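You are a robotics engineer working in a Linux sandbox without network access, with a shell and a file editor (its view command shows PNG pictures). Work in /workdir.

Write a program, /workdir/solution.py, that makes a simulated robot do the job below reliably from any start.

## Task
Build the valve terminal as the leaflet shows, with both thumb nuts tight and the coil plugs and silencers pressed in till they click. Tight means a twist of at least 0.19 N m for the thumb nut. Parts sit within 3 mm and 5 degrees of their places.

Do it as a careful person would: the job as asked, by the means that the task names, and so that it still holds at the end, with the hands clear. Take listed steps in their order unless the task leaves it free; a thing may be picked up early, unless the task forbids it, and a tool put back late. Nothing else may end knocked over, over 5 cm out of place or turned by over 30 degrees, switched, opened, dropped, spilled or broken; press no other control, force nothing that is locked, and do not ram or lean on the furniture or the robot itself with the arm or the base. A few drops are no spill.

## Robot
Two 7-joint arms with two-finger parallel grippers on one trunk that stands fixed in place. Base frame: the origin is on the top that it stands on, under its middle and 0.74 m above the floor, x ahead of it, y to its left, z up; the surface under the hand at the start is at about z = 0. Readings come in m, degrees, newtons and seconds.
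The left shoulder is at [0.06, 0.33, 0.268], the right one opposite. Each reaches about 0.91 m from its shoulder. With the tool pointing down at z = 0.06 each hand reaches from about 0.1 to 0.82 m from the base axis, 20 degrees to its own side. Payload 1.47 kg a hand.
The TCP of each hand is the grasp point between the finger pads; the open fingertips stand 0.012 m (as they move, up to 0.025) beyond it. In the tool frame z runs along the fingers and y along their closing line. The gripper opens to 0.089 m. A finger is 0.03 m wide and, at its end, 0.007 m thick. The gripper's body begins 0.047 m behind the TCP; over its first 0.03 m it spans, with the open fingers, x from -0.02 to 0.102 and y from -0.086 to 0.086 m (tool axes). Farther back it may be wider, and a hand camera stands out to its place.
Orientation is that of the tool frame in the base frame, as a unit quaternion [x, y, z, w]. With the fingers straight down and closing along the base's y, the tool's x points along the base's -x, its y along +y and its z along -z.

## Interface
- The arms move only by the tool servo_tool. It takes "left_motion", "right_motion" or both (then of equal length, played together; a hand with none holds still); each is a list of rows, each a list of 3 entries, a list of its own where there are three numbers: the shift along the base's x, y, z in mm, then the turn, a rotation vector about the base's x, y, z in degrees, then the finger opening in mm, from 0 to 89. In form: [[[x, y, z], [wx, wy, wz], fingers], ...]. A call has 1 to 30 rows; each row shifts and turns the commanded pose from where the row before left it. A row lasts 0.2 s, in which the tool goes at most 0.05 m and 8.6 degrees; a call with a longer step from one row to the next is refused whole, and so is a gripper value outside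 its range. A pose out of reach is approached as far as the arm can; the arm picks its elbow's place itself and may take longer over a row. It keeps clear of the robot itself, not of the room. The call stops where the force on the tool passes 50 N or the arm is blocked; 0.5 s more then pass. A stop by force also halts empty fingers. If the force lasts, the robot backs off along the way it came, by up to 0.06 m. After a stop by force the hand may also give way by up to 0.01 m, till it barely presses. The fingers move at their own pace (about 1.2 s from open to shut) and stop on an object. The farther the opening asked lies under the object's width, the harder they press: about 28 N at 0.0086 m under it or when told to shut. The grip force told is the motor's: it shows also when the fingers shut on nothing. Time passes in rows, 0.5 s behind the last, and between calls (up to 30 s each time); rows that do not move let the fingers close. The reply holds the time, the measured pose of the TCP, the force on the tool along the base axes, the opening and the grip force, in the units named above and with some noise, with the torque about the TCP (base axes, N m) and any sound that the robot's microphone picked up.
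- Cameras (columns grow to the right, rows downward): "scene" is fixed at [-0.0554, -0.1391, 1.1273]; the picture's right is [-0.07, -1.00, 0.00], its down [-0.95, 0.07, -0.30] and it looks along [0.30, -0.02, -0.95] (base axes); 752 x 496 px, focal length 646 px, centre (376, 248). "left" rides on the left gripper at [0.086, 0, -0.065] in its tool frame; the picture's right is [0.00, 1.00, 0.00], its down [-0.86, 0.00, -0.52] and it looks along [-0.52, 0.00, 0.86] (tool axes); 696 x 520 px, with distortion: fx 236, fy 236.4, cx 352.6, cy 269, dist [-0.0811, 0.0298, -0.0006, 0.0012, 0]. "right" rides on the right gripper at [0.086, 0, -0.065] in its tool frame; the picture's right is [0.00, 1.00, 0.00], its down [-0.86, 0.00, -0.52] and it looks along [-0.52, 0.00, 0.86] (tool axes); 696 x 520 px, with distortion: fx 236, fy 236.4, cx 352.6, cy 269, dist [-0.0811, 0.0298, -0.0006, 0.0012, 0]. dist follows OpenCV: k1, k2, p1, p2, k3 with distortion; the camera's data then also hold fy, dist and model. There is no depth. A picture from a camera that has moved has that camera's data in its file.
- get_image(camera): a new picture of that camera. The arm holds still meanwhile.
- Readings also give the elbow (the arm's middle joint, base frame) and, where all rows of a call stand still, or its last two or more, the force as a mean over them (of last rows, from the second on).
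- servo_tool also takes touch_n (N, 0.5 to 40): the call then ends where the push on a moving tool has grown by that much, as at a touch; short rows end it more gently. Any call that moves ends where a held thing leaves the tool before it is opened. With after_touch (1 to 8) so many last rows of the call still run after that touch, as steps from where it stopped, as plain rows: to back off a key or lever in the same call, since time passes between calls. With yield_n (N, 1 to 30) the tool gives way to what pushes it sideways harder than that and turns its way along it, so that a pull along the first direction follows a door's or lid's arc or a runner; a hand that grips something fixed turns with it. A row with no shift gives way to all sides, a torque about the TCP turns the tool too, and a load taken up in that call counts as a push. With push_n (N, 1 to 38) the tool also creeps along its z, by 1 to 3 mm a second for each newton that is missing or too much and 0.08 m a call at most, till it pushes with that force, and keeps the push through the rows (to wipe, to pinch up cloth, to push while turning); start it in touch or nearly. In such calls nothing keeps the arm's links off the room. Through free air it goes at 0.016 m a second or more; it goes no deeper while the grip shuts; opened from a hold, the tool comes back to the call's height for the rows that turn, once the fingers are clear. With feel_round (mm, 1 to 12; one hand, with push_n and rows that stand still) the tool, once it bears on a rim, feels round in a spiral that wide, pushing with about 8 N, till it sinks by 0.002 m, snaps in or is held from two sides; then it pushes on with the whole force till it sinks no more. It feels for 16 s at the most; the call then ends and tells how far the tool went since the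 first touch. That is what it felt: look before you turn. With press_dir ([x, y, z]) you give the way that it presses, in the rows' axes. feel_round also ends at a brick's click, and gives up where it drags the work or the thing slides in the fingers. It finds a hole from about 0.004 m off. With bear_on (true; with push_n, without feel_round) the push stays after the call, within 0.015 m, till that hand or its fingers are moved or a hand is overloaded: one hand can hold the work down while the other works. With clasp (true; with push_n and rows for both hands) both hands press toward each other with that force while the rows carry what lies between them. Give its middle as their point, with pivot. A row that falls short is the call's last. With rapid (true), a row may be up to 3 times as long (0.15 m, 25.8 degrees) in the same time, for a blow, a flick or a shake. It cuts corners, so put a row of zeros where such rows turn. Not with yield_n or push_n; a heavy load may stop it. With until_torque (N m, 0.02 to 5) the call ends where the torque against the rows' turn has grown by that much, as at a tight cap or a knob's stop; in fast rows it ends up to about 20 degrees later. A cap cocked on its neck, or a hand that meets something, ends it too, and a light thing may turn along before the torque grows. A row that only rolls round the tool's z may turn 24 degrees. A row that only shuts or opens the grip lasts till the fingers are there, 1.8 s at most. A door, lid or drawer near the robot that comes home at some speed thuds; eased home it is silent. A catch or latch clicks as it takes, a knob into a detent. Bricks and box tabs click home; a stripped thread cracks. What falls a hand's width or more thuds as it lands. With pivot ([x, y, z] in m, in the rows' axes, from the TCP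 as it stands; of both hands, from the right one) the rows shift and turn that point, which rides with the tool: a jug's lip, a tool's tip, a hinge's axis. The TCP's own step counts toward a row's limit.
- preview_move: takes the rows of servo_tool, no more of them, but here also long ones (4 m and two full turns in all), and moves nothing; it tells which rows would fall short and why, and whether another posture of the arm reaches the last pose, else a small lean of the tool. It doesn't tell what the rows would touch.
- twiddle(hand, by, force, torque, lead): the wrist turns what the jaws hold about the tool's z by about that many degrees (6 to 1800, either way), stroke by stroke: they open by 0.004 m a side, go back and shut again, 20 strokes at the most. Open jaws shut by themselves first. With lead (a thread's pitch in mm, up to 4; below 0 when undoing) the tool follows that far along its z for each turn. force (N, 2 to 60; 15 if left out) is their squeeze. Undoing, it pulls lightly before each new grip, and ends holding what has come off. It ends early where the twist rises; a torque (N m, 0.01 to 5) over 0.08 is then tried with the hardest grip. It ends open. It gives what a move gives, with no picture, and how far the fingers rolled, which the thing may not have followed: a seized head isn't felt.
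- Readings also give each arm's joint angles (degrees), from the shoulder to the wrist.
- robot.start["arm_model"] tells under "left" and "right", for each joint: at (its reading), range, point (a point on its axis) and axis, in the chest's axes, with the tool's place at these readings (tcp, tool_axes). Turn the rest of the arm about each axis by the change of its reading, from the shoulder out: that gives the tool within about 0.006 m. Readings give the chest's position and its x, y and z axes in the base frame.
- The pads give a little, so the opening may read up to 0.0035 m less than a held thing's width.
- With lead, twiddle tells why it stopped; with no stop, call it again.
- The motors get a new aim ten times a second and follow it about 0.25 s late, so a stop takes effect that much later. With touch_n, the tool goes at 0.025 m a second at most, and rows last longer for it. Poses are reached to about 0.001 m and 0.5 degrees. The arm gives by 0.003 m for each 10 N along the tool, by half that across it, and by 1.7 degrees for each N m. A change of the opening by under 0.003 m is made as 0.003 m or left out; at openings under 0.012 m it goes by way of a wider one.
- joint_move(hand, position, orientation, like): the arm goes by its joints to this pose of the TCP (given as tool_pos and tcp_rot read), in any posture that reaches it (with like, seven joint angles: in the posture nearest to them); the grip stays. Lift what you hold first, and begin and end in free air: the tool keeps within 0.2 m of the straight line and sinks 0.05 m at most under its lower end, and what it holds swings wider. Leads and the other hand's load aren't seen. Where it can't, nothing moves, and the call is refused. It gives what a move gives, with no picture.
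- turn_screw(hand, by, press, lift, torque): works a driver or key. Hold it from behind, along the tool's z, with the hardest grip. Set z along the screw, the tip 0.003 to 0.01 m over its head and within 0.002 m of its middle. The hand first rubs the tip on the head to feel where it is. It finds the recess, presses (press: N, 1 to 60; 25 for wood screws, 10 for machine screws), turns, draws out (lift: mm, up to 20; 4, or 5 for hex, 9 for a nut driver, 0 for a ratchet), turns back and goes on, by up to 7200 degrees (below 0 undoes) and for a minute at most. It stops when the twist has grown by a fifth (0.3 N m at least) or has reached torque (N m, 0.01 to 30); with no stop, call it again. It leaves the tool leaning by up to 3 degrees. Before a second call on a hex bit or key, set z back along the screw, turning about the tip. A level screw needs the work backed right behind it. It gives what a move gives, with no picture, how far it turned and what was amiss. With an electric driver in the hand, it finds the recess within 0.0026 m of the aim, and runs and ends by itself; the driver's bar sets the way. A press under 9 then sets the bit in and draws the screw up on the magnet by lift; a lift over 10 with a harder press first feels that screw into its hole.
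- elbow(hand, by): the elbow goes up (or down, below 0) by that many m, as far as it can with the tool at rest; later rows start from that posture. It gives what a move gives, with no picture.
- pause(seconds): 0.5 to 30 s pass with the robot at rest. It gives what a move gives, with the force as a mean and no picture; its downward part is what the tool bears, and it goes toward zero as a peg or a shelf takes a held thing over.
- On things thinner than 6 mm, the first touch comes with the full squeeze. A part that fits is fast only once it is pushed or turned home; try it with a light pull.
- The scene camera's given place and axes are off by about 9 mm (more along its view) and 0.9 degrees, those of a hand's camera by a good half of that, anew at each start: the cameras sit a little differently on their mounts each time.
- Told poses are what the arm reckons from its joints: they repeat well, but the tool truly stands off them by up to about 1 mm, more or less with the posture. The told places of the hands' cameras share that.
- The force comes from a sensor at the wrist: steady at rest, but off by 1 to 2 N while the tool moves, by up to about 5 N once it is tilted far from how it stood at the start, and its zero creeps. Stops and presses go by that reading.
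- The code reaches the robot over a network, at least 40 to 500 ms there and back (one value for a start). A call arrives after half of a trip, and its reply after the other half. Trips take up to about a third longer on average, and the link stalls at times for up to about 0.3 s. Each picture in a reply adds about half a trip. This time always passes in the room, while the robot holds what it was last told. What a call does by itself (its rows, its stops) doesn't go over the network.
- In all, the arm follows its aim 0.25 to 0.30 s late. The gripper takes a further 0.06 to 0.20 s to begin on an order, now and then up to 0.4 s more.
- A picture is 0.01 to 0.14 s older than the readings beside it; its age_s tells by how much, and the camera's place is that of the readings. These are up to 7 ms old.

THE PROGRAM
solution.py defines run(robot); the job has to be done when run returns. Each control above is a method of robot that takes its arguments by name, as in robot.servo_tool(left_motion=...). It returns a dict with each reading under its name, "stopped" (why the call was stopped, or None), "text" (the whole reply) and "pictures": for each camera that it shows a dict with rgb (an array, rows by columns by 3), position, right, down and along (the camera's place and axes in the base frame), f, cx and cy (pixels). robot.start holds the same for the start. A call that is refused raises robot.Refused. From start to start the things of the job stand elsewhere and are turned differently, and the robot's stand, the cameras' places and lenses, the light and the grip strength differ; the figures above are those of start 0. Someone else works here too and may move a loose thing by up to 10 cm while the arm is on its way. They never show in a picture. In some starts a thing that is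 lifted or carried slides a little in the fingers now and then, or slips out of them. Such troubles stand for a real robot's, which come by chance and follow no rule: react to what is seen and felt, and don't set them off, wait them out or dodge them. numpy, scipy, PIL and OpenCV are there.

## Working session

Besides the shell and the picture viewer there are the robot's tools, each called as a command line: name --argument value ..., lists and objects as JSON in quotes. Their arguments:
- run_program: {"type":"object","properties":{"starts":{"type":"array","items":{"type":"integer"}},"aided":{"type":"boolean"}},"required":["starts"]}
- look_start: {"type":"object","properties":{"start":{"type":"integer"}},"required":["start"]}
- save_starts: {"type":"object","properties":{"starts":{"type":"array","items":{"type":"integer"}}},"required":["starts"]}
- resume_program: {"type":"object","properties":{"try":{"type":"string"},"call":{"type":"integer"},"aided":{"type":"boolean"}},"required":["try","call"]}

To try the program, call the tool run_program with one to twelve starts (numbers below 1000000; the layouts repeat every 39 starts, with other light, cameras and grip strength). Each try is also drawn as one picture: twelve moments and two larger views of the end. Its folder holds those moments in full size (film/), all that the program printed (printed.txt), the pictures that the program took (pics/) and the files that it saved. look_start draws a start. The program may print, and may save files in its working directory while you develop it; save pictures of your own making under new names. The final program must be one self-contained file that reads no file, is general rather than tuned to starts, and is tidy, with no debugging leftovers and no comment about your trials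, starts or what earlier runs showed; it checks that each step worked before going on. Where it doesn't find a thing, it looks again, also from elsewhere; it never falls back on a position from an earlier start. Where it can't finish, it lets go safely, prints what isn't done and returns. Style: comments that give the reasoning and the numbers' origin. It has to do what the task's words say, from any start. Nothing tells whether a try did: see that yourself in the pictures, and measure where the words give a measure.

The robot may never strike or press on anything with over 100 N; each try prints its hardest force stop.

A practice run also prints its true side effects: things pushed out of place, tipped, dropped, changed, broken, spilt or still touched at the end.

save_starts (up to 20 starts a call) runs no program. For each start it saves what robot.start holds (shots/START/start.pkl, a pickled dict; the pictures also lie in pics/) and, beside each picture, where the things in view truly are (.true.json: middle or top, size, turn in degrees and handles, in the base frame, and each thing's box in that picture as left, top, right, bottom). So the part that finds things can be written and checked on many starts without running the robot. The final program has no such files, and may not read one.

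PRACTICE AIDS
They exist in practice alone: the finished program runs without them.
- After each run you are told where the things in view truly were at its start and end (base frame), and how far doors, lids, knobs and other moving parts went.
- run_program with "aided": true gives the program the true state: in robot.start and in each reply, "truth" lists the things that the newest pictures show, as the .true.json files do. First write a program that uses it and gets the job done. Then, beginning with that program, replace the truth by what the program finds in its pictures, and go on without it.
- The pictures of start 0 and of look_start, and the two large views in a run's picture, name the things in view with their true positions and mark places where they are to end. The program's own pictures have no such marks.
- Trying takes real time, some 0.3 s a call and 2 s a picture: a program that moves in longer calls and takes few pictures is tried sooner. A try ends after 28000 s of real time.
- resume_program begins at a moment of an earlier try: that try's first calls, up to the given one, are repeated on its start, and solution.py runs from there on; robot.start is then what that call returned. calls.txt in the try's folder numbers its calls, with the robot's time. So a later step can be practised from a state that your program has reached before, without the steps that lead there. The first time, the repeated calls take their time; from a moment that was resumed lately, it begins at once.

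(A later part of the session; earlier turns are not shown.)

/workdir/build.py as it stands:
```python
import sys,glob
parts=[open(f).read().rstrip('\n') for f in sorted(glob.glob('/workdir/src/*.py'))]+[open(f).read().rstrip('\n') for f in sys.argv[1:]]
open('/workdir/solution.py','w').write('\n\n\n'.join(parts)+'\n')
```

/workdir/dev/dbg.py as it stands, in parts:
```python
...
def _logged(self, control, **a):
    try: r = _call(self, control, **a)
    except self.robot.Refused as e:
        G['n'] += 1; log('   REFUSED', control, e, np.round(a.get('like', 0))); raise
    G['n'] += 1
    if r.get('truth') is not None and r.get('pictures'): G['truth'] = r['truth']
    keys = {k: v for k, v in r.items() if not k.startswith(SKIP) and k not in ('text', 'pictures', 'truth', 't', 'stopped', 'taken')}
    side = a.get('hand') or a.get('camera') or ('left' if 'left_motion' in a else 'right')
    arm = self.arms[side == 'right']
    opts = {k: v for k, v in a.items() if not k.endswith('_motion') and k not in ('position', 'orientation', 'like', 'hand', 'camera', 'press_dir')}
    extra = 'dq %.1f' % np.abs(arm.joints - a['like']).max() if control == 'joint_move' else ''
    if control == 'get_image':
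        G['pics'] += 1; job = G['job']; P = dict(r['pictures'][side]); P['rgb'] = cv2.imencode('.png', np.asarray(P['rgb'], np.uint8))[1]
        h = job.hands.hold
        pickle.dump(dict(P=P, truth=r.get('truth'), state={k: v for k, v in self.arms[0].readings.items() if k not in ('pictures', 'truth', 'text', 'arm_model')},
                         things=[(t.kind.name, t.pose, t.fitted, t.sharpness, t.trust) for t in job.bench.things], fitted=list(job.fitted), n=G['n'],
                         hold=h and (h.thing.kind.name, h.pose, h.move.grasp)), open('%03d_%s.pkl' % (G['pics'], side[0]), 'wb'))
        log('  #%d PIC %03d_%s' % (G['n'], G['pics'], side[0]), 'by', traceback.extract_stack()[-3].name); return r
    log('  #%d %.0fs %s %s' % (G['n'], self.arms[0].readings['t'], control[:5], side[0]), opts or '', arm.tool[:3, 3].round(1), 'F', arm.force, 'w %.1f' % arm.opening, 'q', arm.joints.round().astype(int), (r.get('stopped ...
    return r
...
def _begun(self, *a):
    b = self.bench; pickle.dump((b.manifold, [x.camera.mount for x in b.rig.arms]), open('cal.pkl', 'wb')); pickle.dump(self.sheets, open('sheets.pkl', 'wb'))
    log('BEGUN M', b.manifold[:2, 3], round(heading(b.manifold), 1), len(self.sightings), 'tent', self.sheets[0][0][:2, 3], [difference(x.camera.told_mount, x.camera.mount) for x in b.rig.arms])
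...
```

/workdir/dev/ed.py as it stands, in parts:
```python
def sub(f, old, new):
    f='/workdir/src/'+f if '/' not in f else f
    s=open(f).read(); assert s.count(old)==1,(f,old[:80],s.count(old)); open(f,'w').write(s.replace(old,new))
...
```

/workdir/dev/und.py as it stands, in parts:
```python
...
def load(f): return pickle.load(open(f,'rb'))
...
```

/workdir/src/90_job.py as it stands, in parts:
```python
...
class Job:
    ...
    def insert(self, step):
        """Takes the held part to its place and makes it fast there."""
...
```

```bash
cd /workdir; cat src/90_job.py; cat lg.sh; cat dev/ed.py; cat dev/core.py; cat dev/show.py; cat dev/und.py
```

```text
# ---------------------------------------------------------------- the job

# A step of the leaflet: its part's place on the manifold, and from how far above that the part slides on to it.
Step = namedtuple("Step", "name kind place depth")
BAR_FOOT, NUT_FOOT = DECK + 30, DECK + 40
STEPS = [Step(f"{kind.name} in station {number}", kind, shift(STATIONS[number - 1], 0, DECK), 6)
         for number, kind in ((1, WHITE), (2, BLUE), (3, WHITE), (5, BLUE), (4, BLANK))]
STEPS += [Step("clamp bar", CLAMP, shift(0, STUDS[0][1], BAR_FOOT), STUD_TOP - BAR_FOOT + 1)]
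STEPS += [Step(f"{side} thumb nut", THUMB, shift(x, y, NUT_FOOT), STUD_TOP - NUT_FOOT + 1)
          for side, (x, y) in zip(("left", "right"), STUDS)]
STEPS += [Step(f"coil plug in station {number}", COIL_PLUG, shift(STATIONS[number - 1], COIL_Y, DECK + COIL_TOP), 7.5)
          for number in (1, 2, 3, 5)]
STEPS += [Step(f"{side} silencer", MUFFLER, shift(x, y, PORT_TOP - STEM), STEM) for side, (x, y) in zip(("left", "right"), PORTS)]

PITCH = 1.0  # of the M6 studs
TIGHT = 0.26  # N m: the 0.19 that the task asks for, and a third more for the wrist's reading


@functools.lru_cache(maxsize=2)
def terminal(names):
    """The manifold with the parts of these steps on it, as one shape."""
    parts = [solid._replace(centre=solid.centre + step.place[:3, 3]) for step in STEPS if step.name in names
             for solid in step.kind.shape.solids]
    return Shape("terminal", MANIFOLD.solids + parts, spacing=1.5)


class Job:
    """Goes through the leaflet's steps, and checks each."""

    def __init__(self, robot):
        self.rig = Rig(robot)
        self.bench = Bench(self.rig)
        self.lookout = Lookout(self.bench)
        self.hands = Hands(self.lookout)
        self.fitted = {}  # the things in place, by their steps' names

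    def build(self):
        self.lookout.begin()
        self.lookout.survey()
        for step in STEPS:
            self.persist(step.name, lambda: self.install(step))
            # A nut tightened alone would lever the bar's other end up, so both are run down first.
            if step.name == "right thumb nut":
                for nut in [each for each in STEPS if each.kind is THUMB][::-1]:
                    self.persist(f"tightening the {nut.name}", lambda: self.tighten(nut))

    def persist(self, name, attempt):
        """Repeats an attempt till it says that it is done, clearing up after each setback."""
        for _ in range(12):
            try:
                if attempt():
                    return
            except Setback as setback:
                print(f"{name}: {setback}")
                self.hands.recover()
        raise Setback(f"{name} did not succeed")

    # ------------------------------------------------ getting a part to its place

    def install(self, step):
        """Makes one move towards a step; tells whether its part is in place now."""
        bench, goal = self.bench, self.bench.manifold @ step.place
        things = sorted(self.lookout.find(step.kind), key=lambda thing: length(thing.middle - goal[:3, 3]))
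        plans = [(thing, bench.plan(thing, goal, staging=False)) for thing in things]
        plans = sorted(((thing, move) for thing, move in plans if move and move_cost(move) < AWKWARD), key=lambda plan: move_cost(plan[1]))
        for thing, move in itertools.chain(plans, ((thing, bench.plan(thing, goal)) for thing in things)):
            if thing.sharpness < 0.7 and not thing.inspected:
                thing.inspected = True
                self.lookout.inspect(thing)
                return False
            if move:
                self.hands.pick(thing, move)
                if move.fits:
                    self.insert(step)
                else:
                    self.hands.set_down(move.place)
                return move.fits
        bench.barred.clear()
        raise Setback(f"there is no way to get hold of the {step.kind.name}")

    def manifold_in(self, arm, view, step, extra=()):
        """The manifold's pose as this picture shows it round a step's place, which cancels the errors of arm and camera."""
        shape = terminal(frozenset(self.fitted) - {step.name}).around(step.place[:3, 3], 100 + step.kind.shape.bounds.half[0])
        loose = [solid for thing in self.bench.things if not thing.fitted for solid in thing.solids]
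        cover = Obstacles([(view.tool, solid) for solid in arm.cover(1.5)] + loose + list(extra))
        return fit_pose(shape, self.bench.manifold, [(view, cover)], stiffness((0.8, 0.8, 0.5, 0.15, 0.15, 0.15)), (5, 4, 3, 2, 1.5, 1.5))

    def aim(self, step):
        """The tool's pose that puts the held part in its place, from one picture that shows both."""
        hold, arm = self.hands.hold, self.hands.hold.arm
        view = arm.look()
        if hold.lost or hold.measure(view) < 0.3:
            raise Setback(f"the {step.kind.name} does not sit well in the fingers")
        manifold = self.manifold_in(arm, view, step, [(view.tool @ hold.pose, solid) for solid in hold.shape.solids])
        tool = manifold @ inverse(self.bench.manifold) @ hold.move.place.pose @ inverse(hold.pose)
        # The planned pose has room; one that makes up for a slide may not.
        way = np.array([raised(tool, height) for height in (0, 8, 16, 30)])
        if (self.bench.space(arm).for_hand(way, hand_spheres(hold.move.grasp.width)).min() < -1
                or length(difference(tool, hold.move.place.pose @ hold.move.grasp.tool)[3:]) > 20):
            raise Setback(f"the {step.kind.name} has slid too far in the fingers")
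        return tool

    def insert(self, step):
        """Takes the held part to its place and makes it fast there."""
        hands, hold, arm = self.hands, self.hands.hold, self.hands.hold.arm
        hands.carry_to(hold.move.place)
        tool = self.aim(step)
        arm.go(raised(tool, max(LIFT, step.depth + 8)), touch_n=8)
        for _ in range(3):
            arm.go(raised(tool, step.depth + 6), touch_n=8, rest=1)
            tool = self.aim(step)
            arm.settle(raised(tool, step.depth + 4))
            if self.seat(step, arm, tool):
                break
            if hold.lost:
                raise Setback(f"the {step.kind.name} slipped")
            arm.servo(raised(arm.aim, step.depth + 6 + tool[2, 3] - arm.aim[2, 3]), pace=8)
        else:
            raise Setback(f"the {step.kind.name} does not go in")
        hands.let_go(hold.move.place.opening)
        if step.kind is THUMB:
            self.run_down(step, arm, hold.thing, tool)
        hands.withdraw(arm)
        height = self.locate(step, arm, hold.thing)
        if abs(height) > 2:
            raise Setback(f"the {step.kind.name} stands {height:.1f} mm off its seat")
        hold.thing.pose, hold.thing.fitted = self.bench.manifold @ step.place, True
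        self.fitted[step.name] = hold.thing

    def seat(self, step, arm, tool):
        """Lowers the part by touch, feels for its way in if it stands on a rim, and presses it home; tells whether it got there."""
        self.rig.heard = ""
        arm.servo(raised(arm.aim, -step.depth - 8), pace=2, touch_n=5)
        # A nut rests on the thread's start, 6 above the bar, and a push fit on its catch, 4 above its seat.
        rest = {THUMB: 6, COIL_PLUG: 4, MUFFLER: 4}.get(step.kind, 0)
        if arm.tool[2, 3] - tool[2, 3] > rest + 1.8 and not self.hands.hold.lost:
            arm.servo(rest=3, push_n=8, feel_round=3, press_dir=[0, 0, -1])
        if self.hands.hold.lost or arm.tool[2, 3] - tool[2, 3] > rest + 2.5:
            return False
        if step.kind not in (COIL_PLUG, MUFFLER):
            return True
        for push in (20, 24, 28):  # beyond 30 the pads slide
            if not self.rig.heard:
                arm.servo(rest=8, push_n=push, press_dir=[0, 0, -1])
        arm.servo(raised(arm.aim, 0.5))
        return bool(self.rig.heard)

    def locate(self, step, arm, thing):
        """Looks for a part that was let go on its place; gives how high it stands above its seat."""
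        view, shape = arm.look(), step.kind.shape
        self.bench.things.remove(thing)
        manifold = self.manifold_in(arm, view, step, thing.solids)
        cover = Obstacles(self.lookout.scene(arm, view.tool, self.bench.things, grown=1))
        place = manifold @ step.place
        guesses = [raised(place, height) for height in np.arange(0, step.depth + 2, 3)]
        pose, backing = best_fit(view, shape, guesses, cover, stiffness((0.3, 0.3, 3, 0.5, 0.5, 0.5)))
        if backing < 0.45:
            self.lookout.upset.add(step.kind)
            self.lookout.suspect(place[:3, 3], 3)
            raise Setback(f"the {step.kind.name} is not on its place")
        thing.pose = self.bench.manifold @ inverse(manifold) @ pose
        self.bench.things.append(thing)
        return pose[2, 3] - place[2, 3]

    # ------------------------------------------------ the nuts

    def twiddle(self, arm, degrees, **options):
        reply = self.rig.call("twiddle", hand=arm.side, by=degrees, force=15, lead=PITCH * np.sign(degrees), **options)
        arm.aim, arm.asked = arm.tool, arm.opening
        return reply

    def run_down(self, step, arm, thing, tool):
        """Turns a nut down its stud till it is just clear of the bar."""
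        for _ in range(6):
            height = self.locate(step, arm, thing)
            if height < 0.9:
                return
            here = shift(*(tool[:3, 3] - arm.tool[:3, 3])) @ arm.tool  # over the stud, however the wrist is rolled
            arm.go(raised(here, height), pace=5, rest=1)
            if self.twiddle(arm, max(90, 360 * min(height - 0.3, 4) / PITCH))["stopped"] and height < 5:
                return

    def tighten(self, step):
        bench, thing, grasp = self.bench, self.fitted[step.name], THUMB.fitting[0]
        options = [(access.cost + 20 * arm.parked, arm, access) for arm in self.rig.arms
                   for access in bench.access(arm, bench.space(arm, thing, parked=True), THUMB, grasp,
                                              thing.pose @ THUMB.twins, (6,)).values()]
        if not options:
            bench.barred.clear()
            raise Setback("neither hand gets at it")
        _, arm, access = min(options, key=lambda option: option[0])
        bench.send(arm, access.joints, access.opening)
        manifold = self.manifold_in(arm, arm.look(), step, thing.solids)
        tool = manifold @ inverse(bench.manifold) @ access.pose @ grasp.tool
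        arm.go(raised(tool, LIFT), touch_n=8)
        arm.settle(raised(tool, 1))
        for _ in range(5):
            reply = self.twiddle(arm, 720, torque=TIGHT)
            # It is tight once a fresh grip meets the whole torque without turning it any further.
            if "rose to the torque" in (reply["stopped"] or "") and reply["fingers rolled"] < 45:
                self.hands.withdraw(arm)
                return True
        raise Setback("it does not get tight")


def run(robot):
    job = Job(robot)
    try:
        job.build()
    except Setback as setback:
        print(f"Stopped: {setback}. Not done: {', '.join(step.name for step in STEPS if step.name not in job.fitted)}.")
    job.hands.recover()
#!/bin/bash
for d in runs/$1*; do f=$d/log.txt; echo "== $d"
grep -vE "^  #" $f | cut -c1-${2:-200}; grep -E "left the|reach|sound|passed its|blocked" $f | cut -c1-300; done
def sub(f, old, new):
    f='/workdir/src/'+f if '/' not in f else f
    s=open(f).read(); assert s.count(old)==1,(f,old[:80],s.count(old)); open(f,'w').write(s.replace(old,new))
def between(f, a, b, new):
    f='/workdir/src/'+f if '/' not in f else f
    s=open(f).read(); i=s.index(a); j=s.index(b,i+1) if b else len(s); open(f,'w').write(s[:i]+new+s[j:])
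import sys,glob,pickle,json,time,os
sys.path.insert(0,'/workdir/dev'); sys.path.insert(0,'/workdir')
for _f in sorted(glob.glob('/workdir/src/*.py')): exec(compile(open(_f).read(),_f,'exec'))
from mont import mont
np.set_printoptions(suppress=True,precision=2,linewidth=200)
def load(f):
    d=pickle.load(open(f,'rb'))
    if isinstance(d,dict) and 'P' in d and np.ndim(d['P']['rgb'])<3: d['P']['rgb']=cv2.imdecode(d['P']['rgb'],1)
    return d
def tool_of(st,h):
    T=shift(*(1000*np.array(st[h+'_tool_pos']))); T[:3,:3]=Rotation.from_quat(st[h+'_tcp_rot']).as_matrix(); return T
def start_view(s,h):
    d=load(f'/workdir/shots/{s}/start.pkl'); T=tool_of(d,h); c=Camera(d['pictures'][h],T)
    return View(c,d['pictures'][h],1000*d[h+'_grip_width'])
def file_view(f,cam,h):
    d=load(f); return View(cam,d['P'],1000*d['state'][h+'_grip_width'])
NOTHING=Obstacles([])
def overlay(view,items,scale=1,around=None,size=None,cover=NOTHING,gamma=0.8):
    im=(255*(np.clip(view.rgb[:,:,::-1],0,255)/255)**gamma).astype(np.uint8); o=np.zeros(2)
    if around is not None:
        c=view.pixels(np.array([around]))[0]; o=np.round(c-np.array(size)/2)
        im=cv2.warpAffine(im,np.array([[1,0,-o[0]],[0,1,-o[1]]],float),tuple(size))
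    im=cv2.resize(im,None,fx=scale,fy=scale,interpolation=cv2.INTER_CUBIC)
    for shape,pose in items:
        p=apply(pose,shape.outline(apply(inverse(pose),view.eye))[0])
        if len(p)==0: continue
        p=p[~cover.hide(view.eye,p-2*unit(p-view.eye),0.6)]
        if len(p)==0: continue
        for u in (view.pixels(p)-o+0.5)*scale-0.5:
            if np.abs(u).max()<1e4: cv2.circle(im,tuple(np.round(u).astype(int)),0 if scale<2 else 1,(0,255,0),-1)
    return cv2.rotate(im,cv2.ROTATE_180)
def label(im,t): cv2.putText(im,t,(4,14),0,0.45,(0,255,255),1); return im
def truth_pose(t):
    n=t['name']; c=1000*np.array(t['centre'])
    return c,t['yaw'],t['tilt']
class Fake:
    def __init__(self,start): self.start=start
    class Refused(Exception): pass
def load_run(d):
    """rig, bench (calibrated) and a list of (name, arm, view, data) for a logged run"""
    rig=Rig(Fake(load(d+'/start.pkl'))); b=Bench(rig); b.manifold,mounts=load(d+'/cal.pkl')
    for a,m in zip(rig.arms,mounts): a.camera.mount=m
    out=[]
    for f in sorted(glob.glob(d+'/[0-9][0-9][0-9]_*.pkl')):
        D=load(f); n=os.path.basename(f)[:-4]; a=rig.arms[n[4]=='r']; out.append((n,a,D))
    return rig,b,out
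def enter(rig,a,D):
    for arm in rig.arms: arm.note(D['state'])
    return a.view_of({'pictures':{a.side:D['P']}})
import sys; sys.path.insert(0,'dev'); sys.path.insert(0,'.')
from und import *; from mont import mont
# show.py out cols scale crop(l,t,r,b or -) files...
out,cols,sc,crop=sys.argv[1],int(sys.argv[2]),float(sys.argv[3]),sys.argv[4]
ims=[]
for f in sys.argv[5:]:
    im=bgr(load(f)['P']) if f.endswith('pkl') else cv2.imread(f)
    if crop!='-':
        l,t,r,b=map(int,crop.split(',')); im=im[t:b,l:r]
    im=cv2.resize(im,None,fx=sc,fy=sc,interpolation=cv2.INTER_CUBIC if sc>1 else cv2.INTER_AREA)
    if im.shape[1]!=752*sc and 'scene' not in f and 'film' not in f and not f.startswith('v/'): im=cv2.rotate(im,cv2.ROTATE_180)
    cv2.putText(im,f.split('/')[-1][:-4],(5,18),0,0.6,(0,255,255),1)
    ims.append(im)
cv2.imwrite('v/'+out+'.png',mont(ims,cols))
import pickle, numpy as np, cv2, sys
def K(P): return np.array([[P['f'],0,P['cx']],[0,P.get('fy',P['f']),P['cy']],[0,0,1]])
def load(f): return pickle.load(open(f,'rb'))
def bgr(P): return np.ascontiguousarray(P['rgb'][:,:,::-1])
```

```bash
cd /workdir; python - <<'E'
import sys; sys.path.insert(0,'dev')
from ed import *
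sub('dev/dbg.py',"pickle.dump(self.sheets, open('sheets.pkl', 'wb'))","pickle.dump(self.sheets[0][0], open('tent.pkl', 'wb'))")
sub('dev/dbg.py',"h.pose, h.move.grasp))","h.pose, tuple(h.move.grasp)))")
s=open('dev/und.py').read().replace("def load(f): return pickle.load(open(f,'rb'))","""def load(f):
    d=pickle.load(open(f,'rb'))
    if isinstance(d,dict) and 'P' in d and np.ndim(d['P']['rgb'])<3: d['P']['rgb']=cv2.imdecode(d['P']['rgb'],1)
    return d""")
open('dev/und.py','w').write(s)
E
python build.py dev/dbg.py; ls runs | tail -3; df -h /workdir | tail -1; ps aux | grep -v '\[' | tail
```

```text
021_start2
021_start3
021_start6
/dev/vda        252G  2.3G   79G   3% /
root         1  0.3  0.3  66232 13736 ?        S<Ll 00:48   0:37 /process_api --firecracker-init --addr 0.0.0.0:2024 --max-ws-buffer-size 32768 --block-local-connections --log-vsock-port 5002 --control-vsock-port 5001 --listen-vsock-port 2024 --tcp-readiness-only --auth-required
agent      445  0.0  0.0   6064  3560 ?        Ss   00:48   0:00 bash /dev/fd/3
agent     4684  0.0  0.0   6128  3228 ?        S    03:31   0:00 bash /dev/fd/3
agent     4950  0.0  0.0   7696  3400 ?        S    03:34   0:00 sleep 20
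agent     5036  0.0  0.0   6064  3296 ?        S    03:35   0:00 bash /dev/fd/3
agent     5037  0.0  0.0   5804  2872 ?        S    03:35   0:00 bash /dev/fd/3
agent     5045  0.0  0.1   7112  4244 ?        R    03:35   0:00 ps aux
agent     5047  0.0  0.0   7696  3356 ?        S    03:35   0:00 tail
```

run_program --starts '[2,3,6]' --aided true

```text
start 2: the program ran to its end; ended at 831 s after 518 calls; force stops 0; side effects: none; picture: runs/022_start2/film.png
truly, at the start (base frame, m): solenoid valve middle [0.256, 0.549, 0.03], turned 166.0 degrees; solenoid valve middle [0.23, 0.259, 0.03], turned -152.0 degrees; solenoid valve middle [0.336, 0.418, 0.03], turned -169.0 degrees; solenoid valve middle [0.374, 0.152, 0.03], turned 118.0 degrees; blanking block middle [0.398, 0.445, 0.015], turned -15.0 degrees; clamp bar middle [0.228, 0.06, 0.005], turned -95.0 degrees; thumb nut middle [0.334, -0.217, 0.009], turned -83.0 degrees; thumb nut middle [0.169, -0.023, 0.009], turned 47.0 degrees; silencer middle [0.136, -0.08, 0.008], turned 139.0 degrees; silencer middle [0.178, -0.22, 0.008], turned 54.0 degrees; coil plug middle [0.171, 0.15, 0.009], turned -20.0 degrees; coil plug middle [0.273, -0.213, 0.009], turned -163.0 degrees; coil plug middle [0.274, -0.154, 0.009], turned 110.0 degrees; coil plug middle [0.381, -0.09, 0.009], turned -110.0 degrees; leaflet middle [0.559, 0.151, 0.133], turned -95.0 degrees; silencer holder middle [0.395, -0.22, 0.009], turned -90.0 degrees
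truly, at the end (base frame, m): solenoid valve middle [0.3, 0.142, 0.06], turned -90.0 degrees; solenoid valve middle [0.23, 0.259, 0.03], turned -152.0 degrees; solenoid valve middle [0.385, 0.13, 0.027], turned -90.0 degrees; solenoid valve middle [0.3, 0.106, 0.06], turned -90.0 degrees; blanking block middle [0.454, 0.468, 0.015], turned 5.0 degrees; clamp bar middle [0.228, 0.06, 0.005], turned -95.0 degrees; thumb nut middle [0.334, -0.217, 0.009], turned -83.0 degrees; thumb nut middle [0.169, -0.023, 0.009], turned 47.0 degrees; silencer middle [0.136, -0.08, 0.008], turned 139.0 degrees; silencer middle [0.178, -0.22, 0.008], turned 54.0 degrees; coil plug middle [0.171, 0.15, 0.009], turned -20.0 degrees; coil plug middle [0.273, -0.213, 0.009], turned -163.0 degrees; coil plug middle [0.274, -0.154, 0.009], turned 110.0 degrees; coil plug middle [0.381, -0.09, 0.009], turned -110.0 degrees; leaflet middle [0.559, 0.151, 0.133], turned -95.0 degrees; silencer holder middle [0.395, -0.22, 0.009], turned -90.0 degrees
white valve in station 3: the white valve does not go in
white valve in station 3: the white valve does not go in
white valve in station 3: the white valve does not go in
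white valve in station 3: the white valve does not go in
white valve in station 3: the white valve does not go in
white valve in station 3: the white valve does not go in
white valve in station 3: the arm was stopped on its way
Stopped: white valve in station 3 did not succeed. Not done: white valve in station 3, blue valve in station 5, blanking block in station 4, clamp bar, left thumb nut, right thumb nut, coil plug in station 1, coil plug in station 2, coil plug in station 3, coil plug in station 5, left silencer, right silencer.
real 1080 cpu 128 sim 829 calls 518 pics 95 fitted 2

start 3: the program ran to its end; ended at 513 s after 294 calls; force stops 0; side effects: none; picture: runs/022_start3/film.png
truly, at the start (base frame, m): solenoid valve middle [0.301, 0.28, 0.03], turned 109.0 degrees; solenoid valve middle [0.295, 0.441, 0.03], turned -89.0 degrees; solenoid valve middle [0.093, 0.172, 0.03], turned -2.0 degrees; solenoid valve middle [0.302, 0.371, 0.03], turned -76.0 degrees; blanking block middle [0.207, 0.401, 0.015], turned -155.0 degrees; clamp bar middle [0.239, 0.142, 0.005], turned -91.0 degrees; thumb nut middle [0.104, -0.001, 0.009], turned 83.0 degrees; thumb nut middle [0.227, -0.025, 0.009], turned -75.0 degrees; silencer middle [0.163, 0.147, 0.008], turned 101.0 degrees; silencer middle [0.352, -0.418, 0.008], turned -99.0 degrees; coil plug middle [0.216, -0.259, 0.009], turned 53.0 degrees; coil plug middle [0.39, -0.122, 0.009], turned -68.0 degrees; coil plug middle [0.098, -0.057, 0.009], turned 63.0 degrees; coil plug middle [0.157, -0.247, 0.009], turned 121.0 degrees; leaflet middle [0.566, 0.068, 0.133], turned -82.0 degrees; silencer holder middle [0.395, -0.22, 0.009], turned -90.0 degrees
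truly, at the end (base frame, m): solenoid valve middle [0.3, 0.142, 0.06], turned -90.0 degrees; solenoid valve middle [0.3, 0.106, 0.06], turned -90.0 degrees; solenoid valve middle [0.3, 0.07, 0.06], turned -90.0 degrees; solenoid valve middle [0.3, -0.002, 0.06], turned -90.0 degrees; blanking block middle [0.3, 0.034, 0.045], turned -91.0 degrees; clamp bar middle [0.239, 0.142, 0.005], turned -91.0 degrees; thumb nut middle [0.104, -0.001, 0.009], turned 83.0 degrees; thumb nut middle [0.227, -0.025, 0.009], turned -75.0 degrees; silencer middle [0.163, 0.147, 0.008], turned 101.0 degrees; silencer middle [0.352, -0.418, 0.008], turned -99.0 degrees; coil plug middle [0.216, -0.259, 0.009], turned 53.0 degrees; coil plug middle [0.39, -0.122, 0.009], turned -68.0 degrees; coil plug middle [0.098, -0.057, 0.009], turned 63.0 degrees; coil plug middle [0.157, -0.247, 0.009], turned 121.0 degrees; leaflet middle [0.566, 0.068, 0.133], turned -82.0 degrees; silencer holder middle [0.395, -0.22, 0.009], turned -90.0 degrees
white valve in station 1: the white valve does not go in
clamp bar: there is no way to get hold of the clamp bar
clamp bar: there is no way to get hold of the clamp bar
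clamp bar: there is no way to get hold of the clamp bar
clamp bar: there is no way to get hold of the clamp bar
clamp bar: there is no way to get hold of the clamp bar
clamp bar: there is no way to get hold of the clamp bar
clamp bar: there is no way to get hold of the clamp bar
clamp bar: there is no way to get hold of the clamp bar
clamp bar: there is no way to get hold of the clamp bar
clamp bar: there is no way to get hold of the clamp bar
clamp bar: there is no way to get hold of the clamp bar
clamp bar: there is no way to get hold of the clamp bar
Stopped: clamp bar did not succeed. Not done: clamp bar, left thumb nut, right thumb nut, coil plug in station 1, coil plug in station 2, coil plug in station 3, coil plug in station 5, left silencer, right silencer.
real 612 cpu 95 sim 504 calls 294 pics 62 fitted 5

start 6: the program ran to its end; ended at 2017 s after 875 calls; force stops 0; side effects: none; picture: runs/022_start6/film.png
truly, at the start (base frame, m): solenoid valve middle [0.304, 0.582, 0.03], turned -164.0 degrees; solenoid valve middle [0.265, 0.401, 0.03], turned -139.0 degrees; solenoid valve middle [0.422, 0.46, 0.03], turned -101.0 degrees; solenoid valve middle [0.177, 0.413, 0.03], turned -122.0 degrees; blanking block middle [0.154, 0.148, 0.015], turned 86.0 degrees; clamp bar middle [0.332, 0.174, 0.005], turned 80.0 degrees; thumb nut middle [0.329, -0.127, 0.009], turned -144.0 degrees; thumb nut middle [0.19, -0.218, 0.009], turned -33.0 degrees; silencer middle [0.289, -0.173, 0.008], turned -67.0 degrees; silencer middle [0.225, -0.35, 0.008], turned -96.0 degrees; coil plug middle [0.46, -0.364, 0.009], turned 76.0 degrees; coil plug middle [0.144, 0.03, 0.009], turned 175.0 degrees; coil plug middle [0.313, 0.006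, 0.009], turned 133.0 degrees; coil plug middle [0.096, 0.069, 0.009], turned -35.0 degrees; leaflet middle [0.511, 0.078, 0.133], turned -100.0 degrees; silencer holder middle [0.345, -0.22, 0.009], turned -90.0 degrees
truly, at the end (base frame, m): solenoid valve middle [0.25, 0.142, 0.06], turned -90.0 degrees; solenoid valve middle [0.25, 0.106, 0.06], turned -90.0 degrees; solenoid valve middle [0.25, 0.07, 0.06], turned -90.0 degrees; solenoid valve middle [0.25, -0.002, 0.059], turned -90.0 degrees; blanking block middle [0.25, 0.034, 0.045], turned 90.0 degrees; clamp bar middle [0.239, 0.07, 0.065], turned -90.0 degrees; thumb nut middle [0.238, -0.052, 0.078], turned 13.0 degrees; silencer middle [0.268, -0.085, 0.057], turned -79.0 degrees; silencer middle [0.268, 0.225, 0.057], turned -46.0 degrees; coil plug middle [0.266, 0.106, 0.096], turned -180.0 degrees; coil plug middle [0.265, -0.001, 0.096], turned -180.0 degrees; coil plug middle [0.266, 0.07, 0.096], turned 178.0 degrees; coil plug middle [0.267, 0.142, 0.096], turned 2.0 degrees; silencer holder middle [0.345, -0.22, 0.009], turned -90.0 degrees; leaflet middle [0.511, 0.078, 0.133], turned -100.0 degrees
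left thumb nut: the thumb nut is not between the fingers
coil plug in station 1: the coil plug has slid too far in the fingers
coil plug in station 2: the hand did not get through (out of reach)
coil plug in station 5: the coil plug lies otherwise than it seemed
coil plug in station 5: the coil plug lies otherwise than it seemed
left silencer: the silencer has slid too far in the fingers
left silencer: the hand did not get through (stopped in row 3 (right hand): the held thing left the tool)
real 2434 cpu 162 sim 2017 calls 875 pics 151 fitted 14
```

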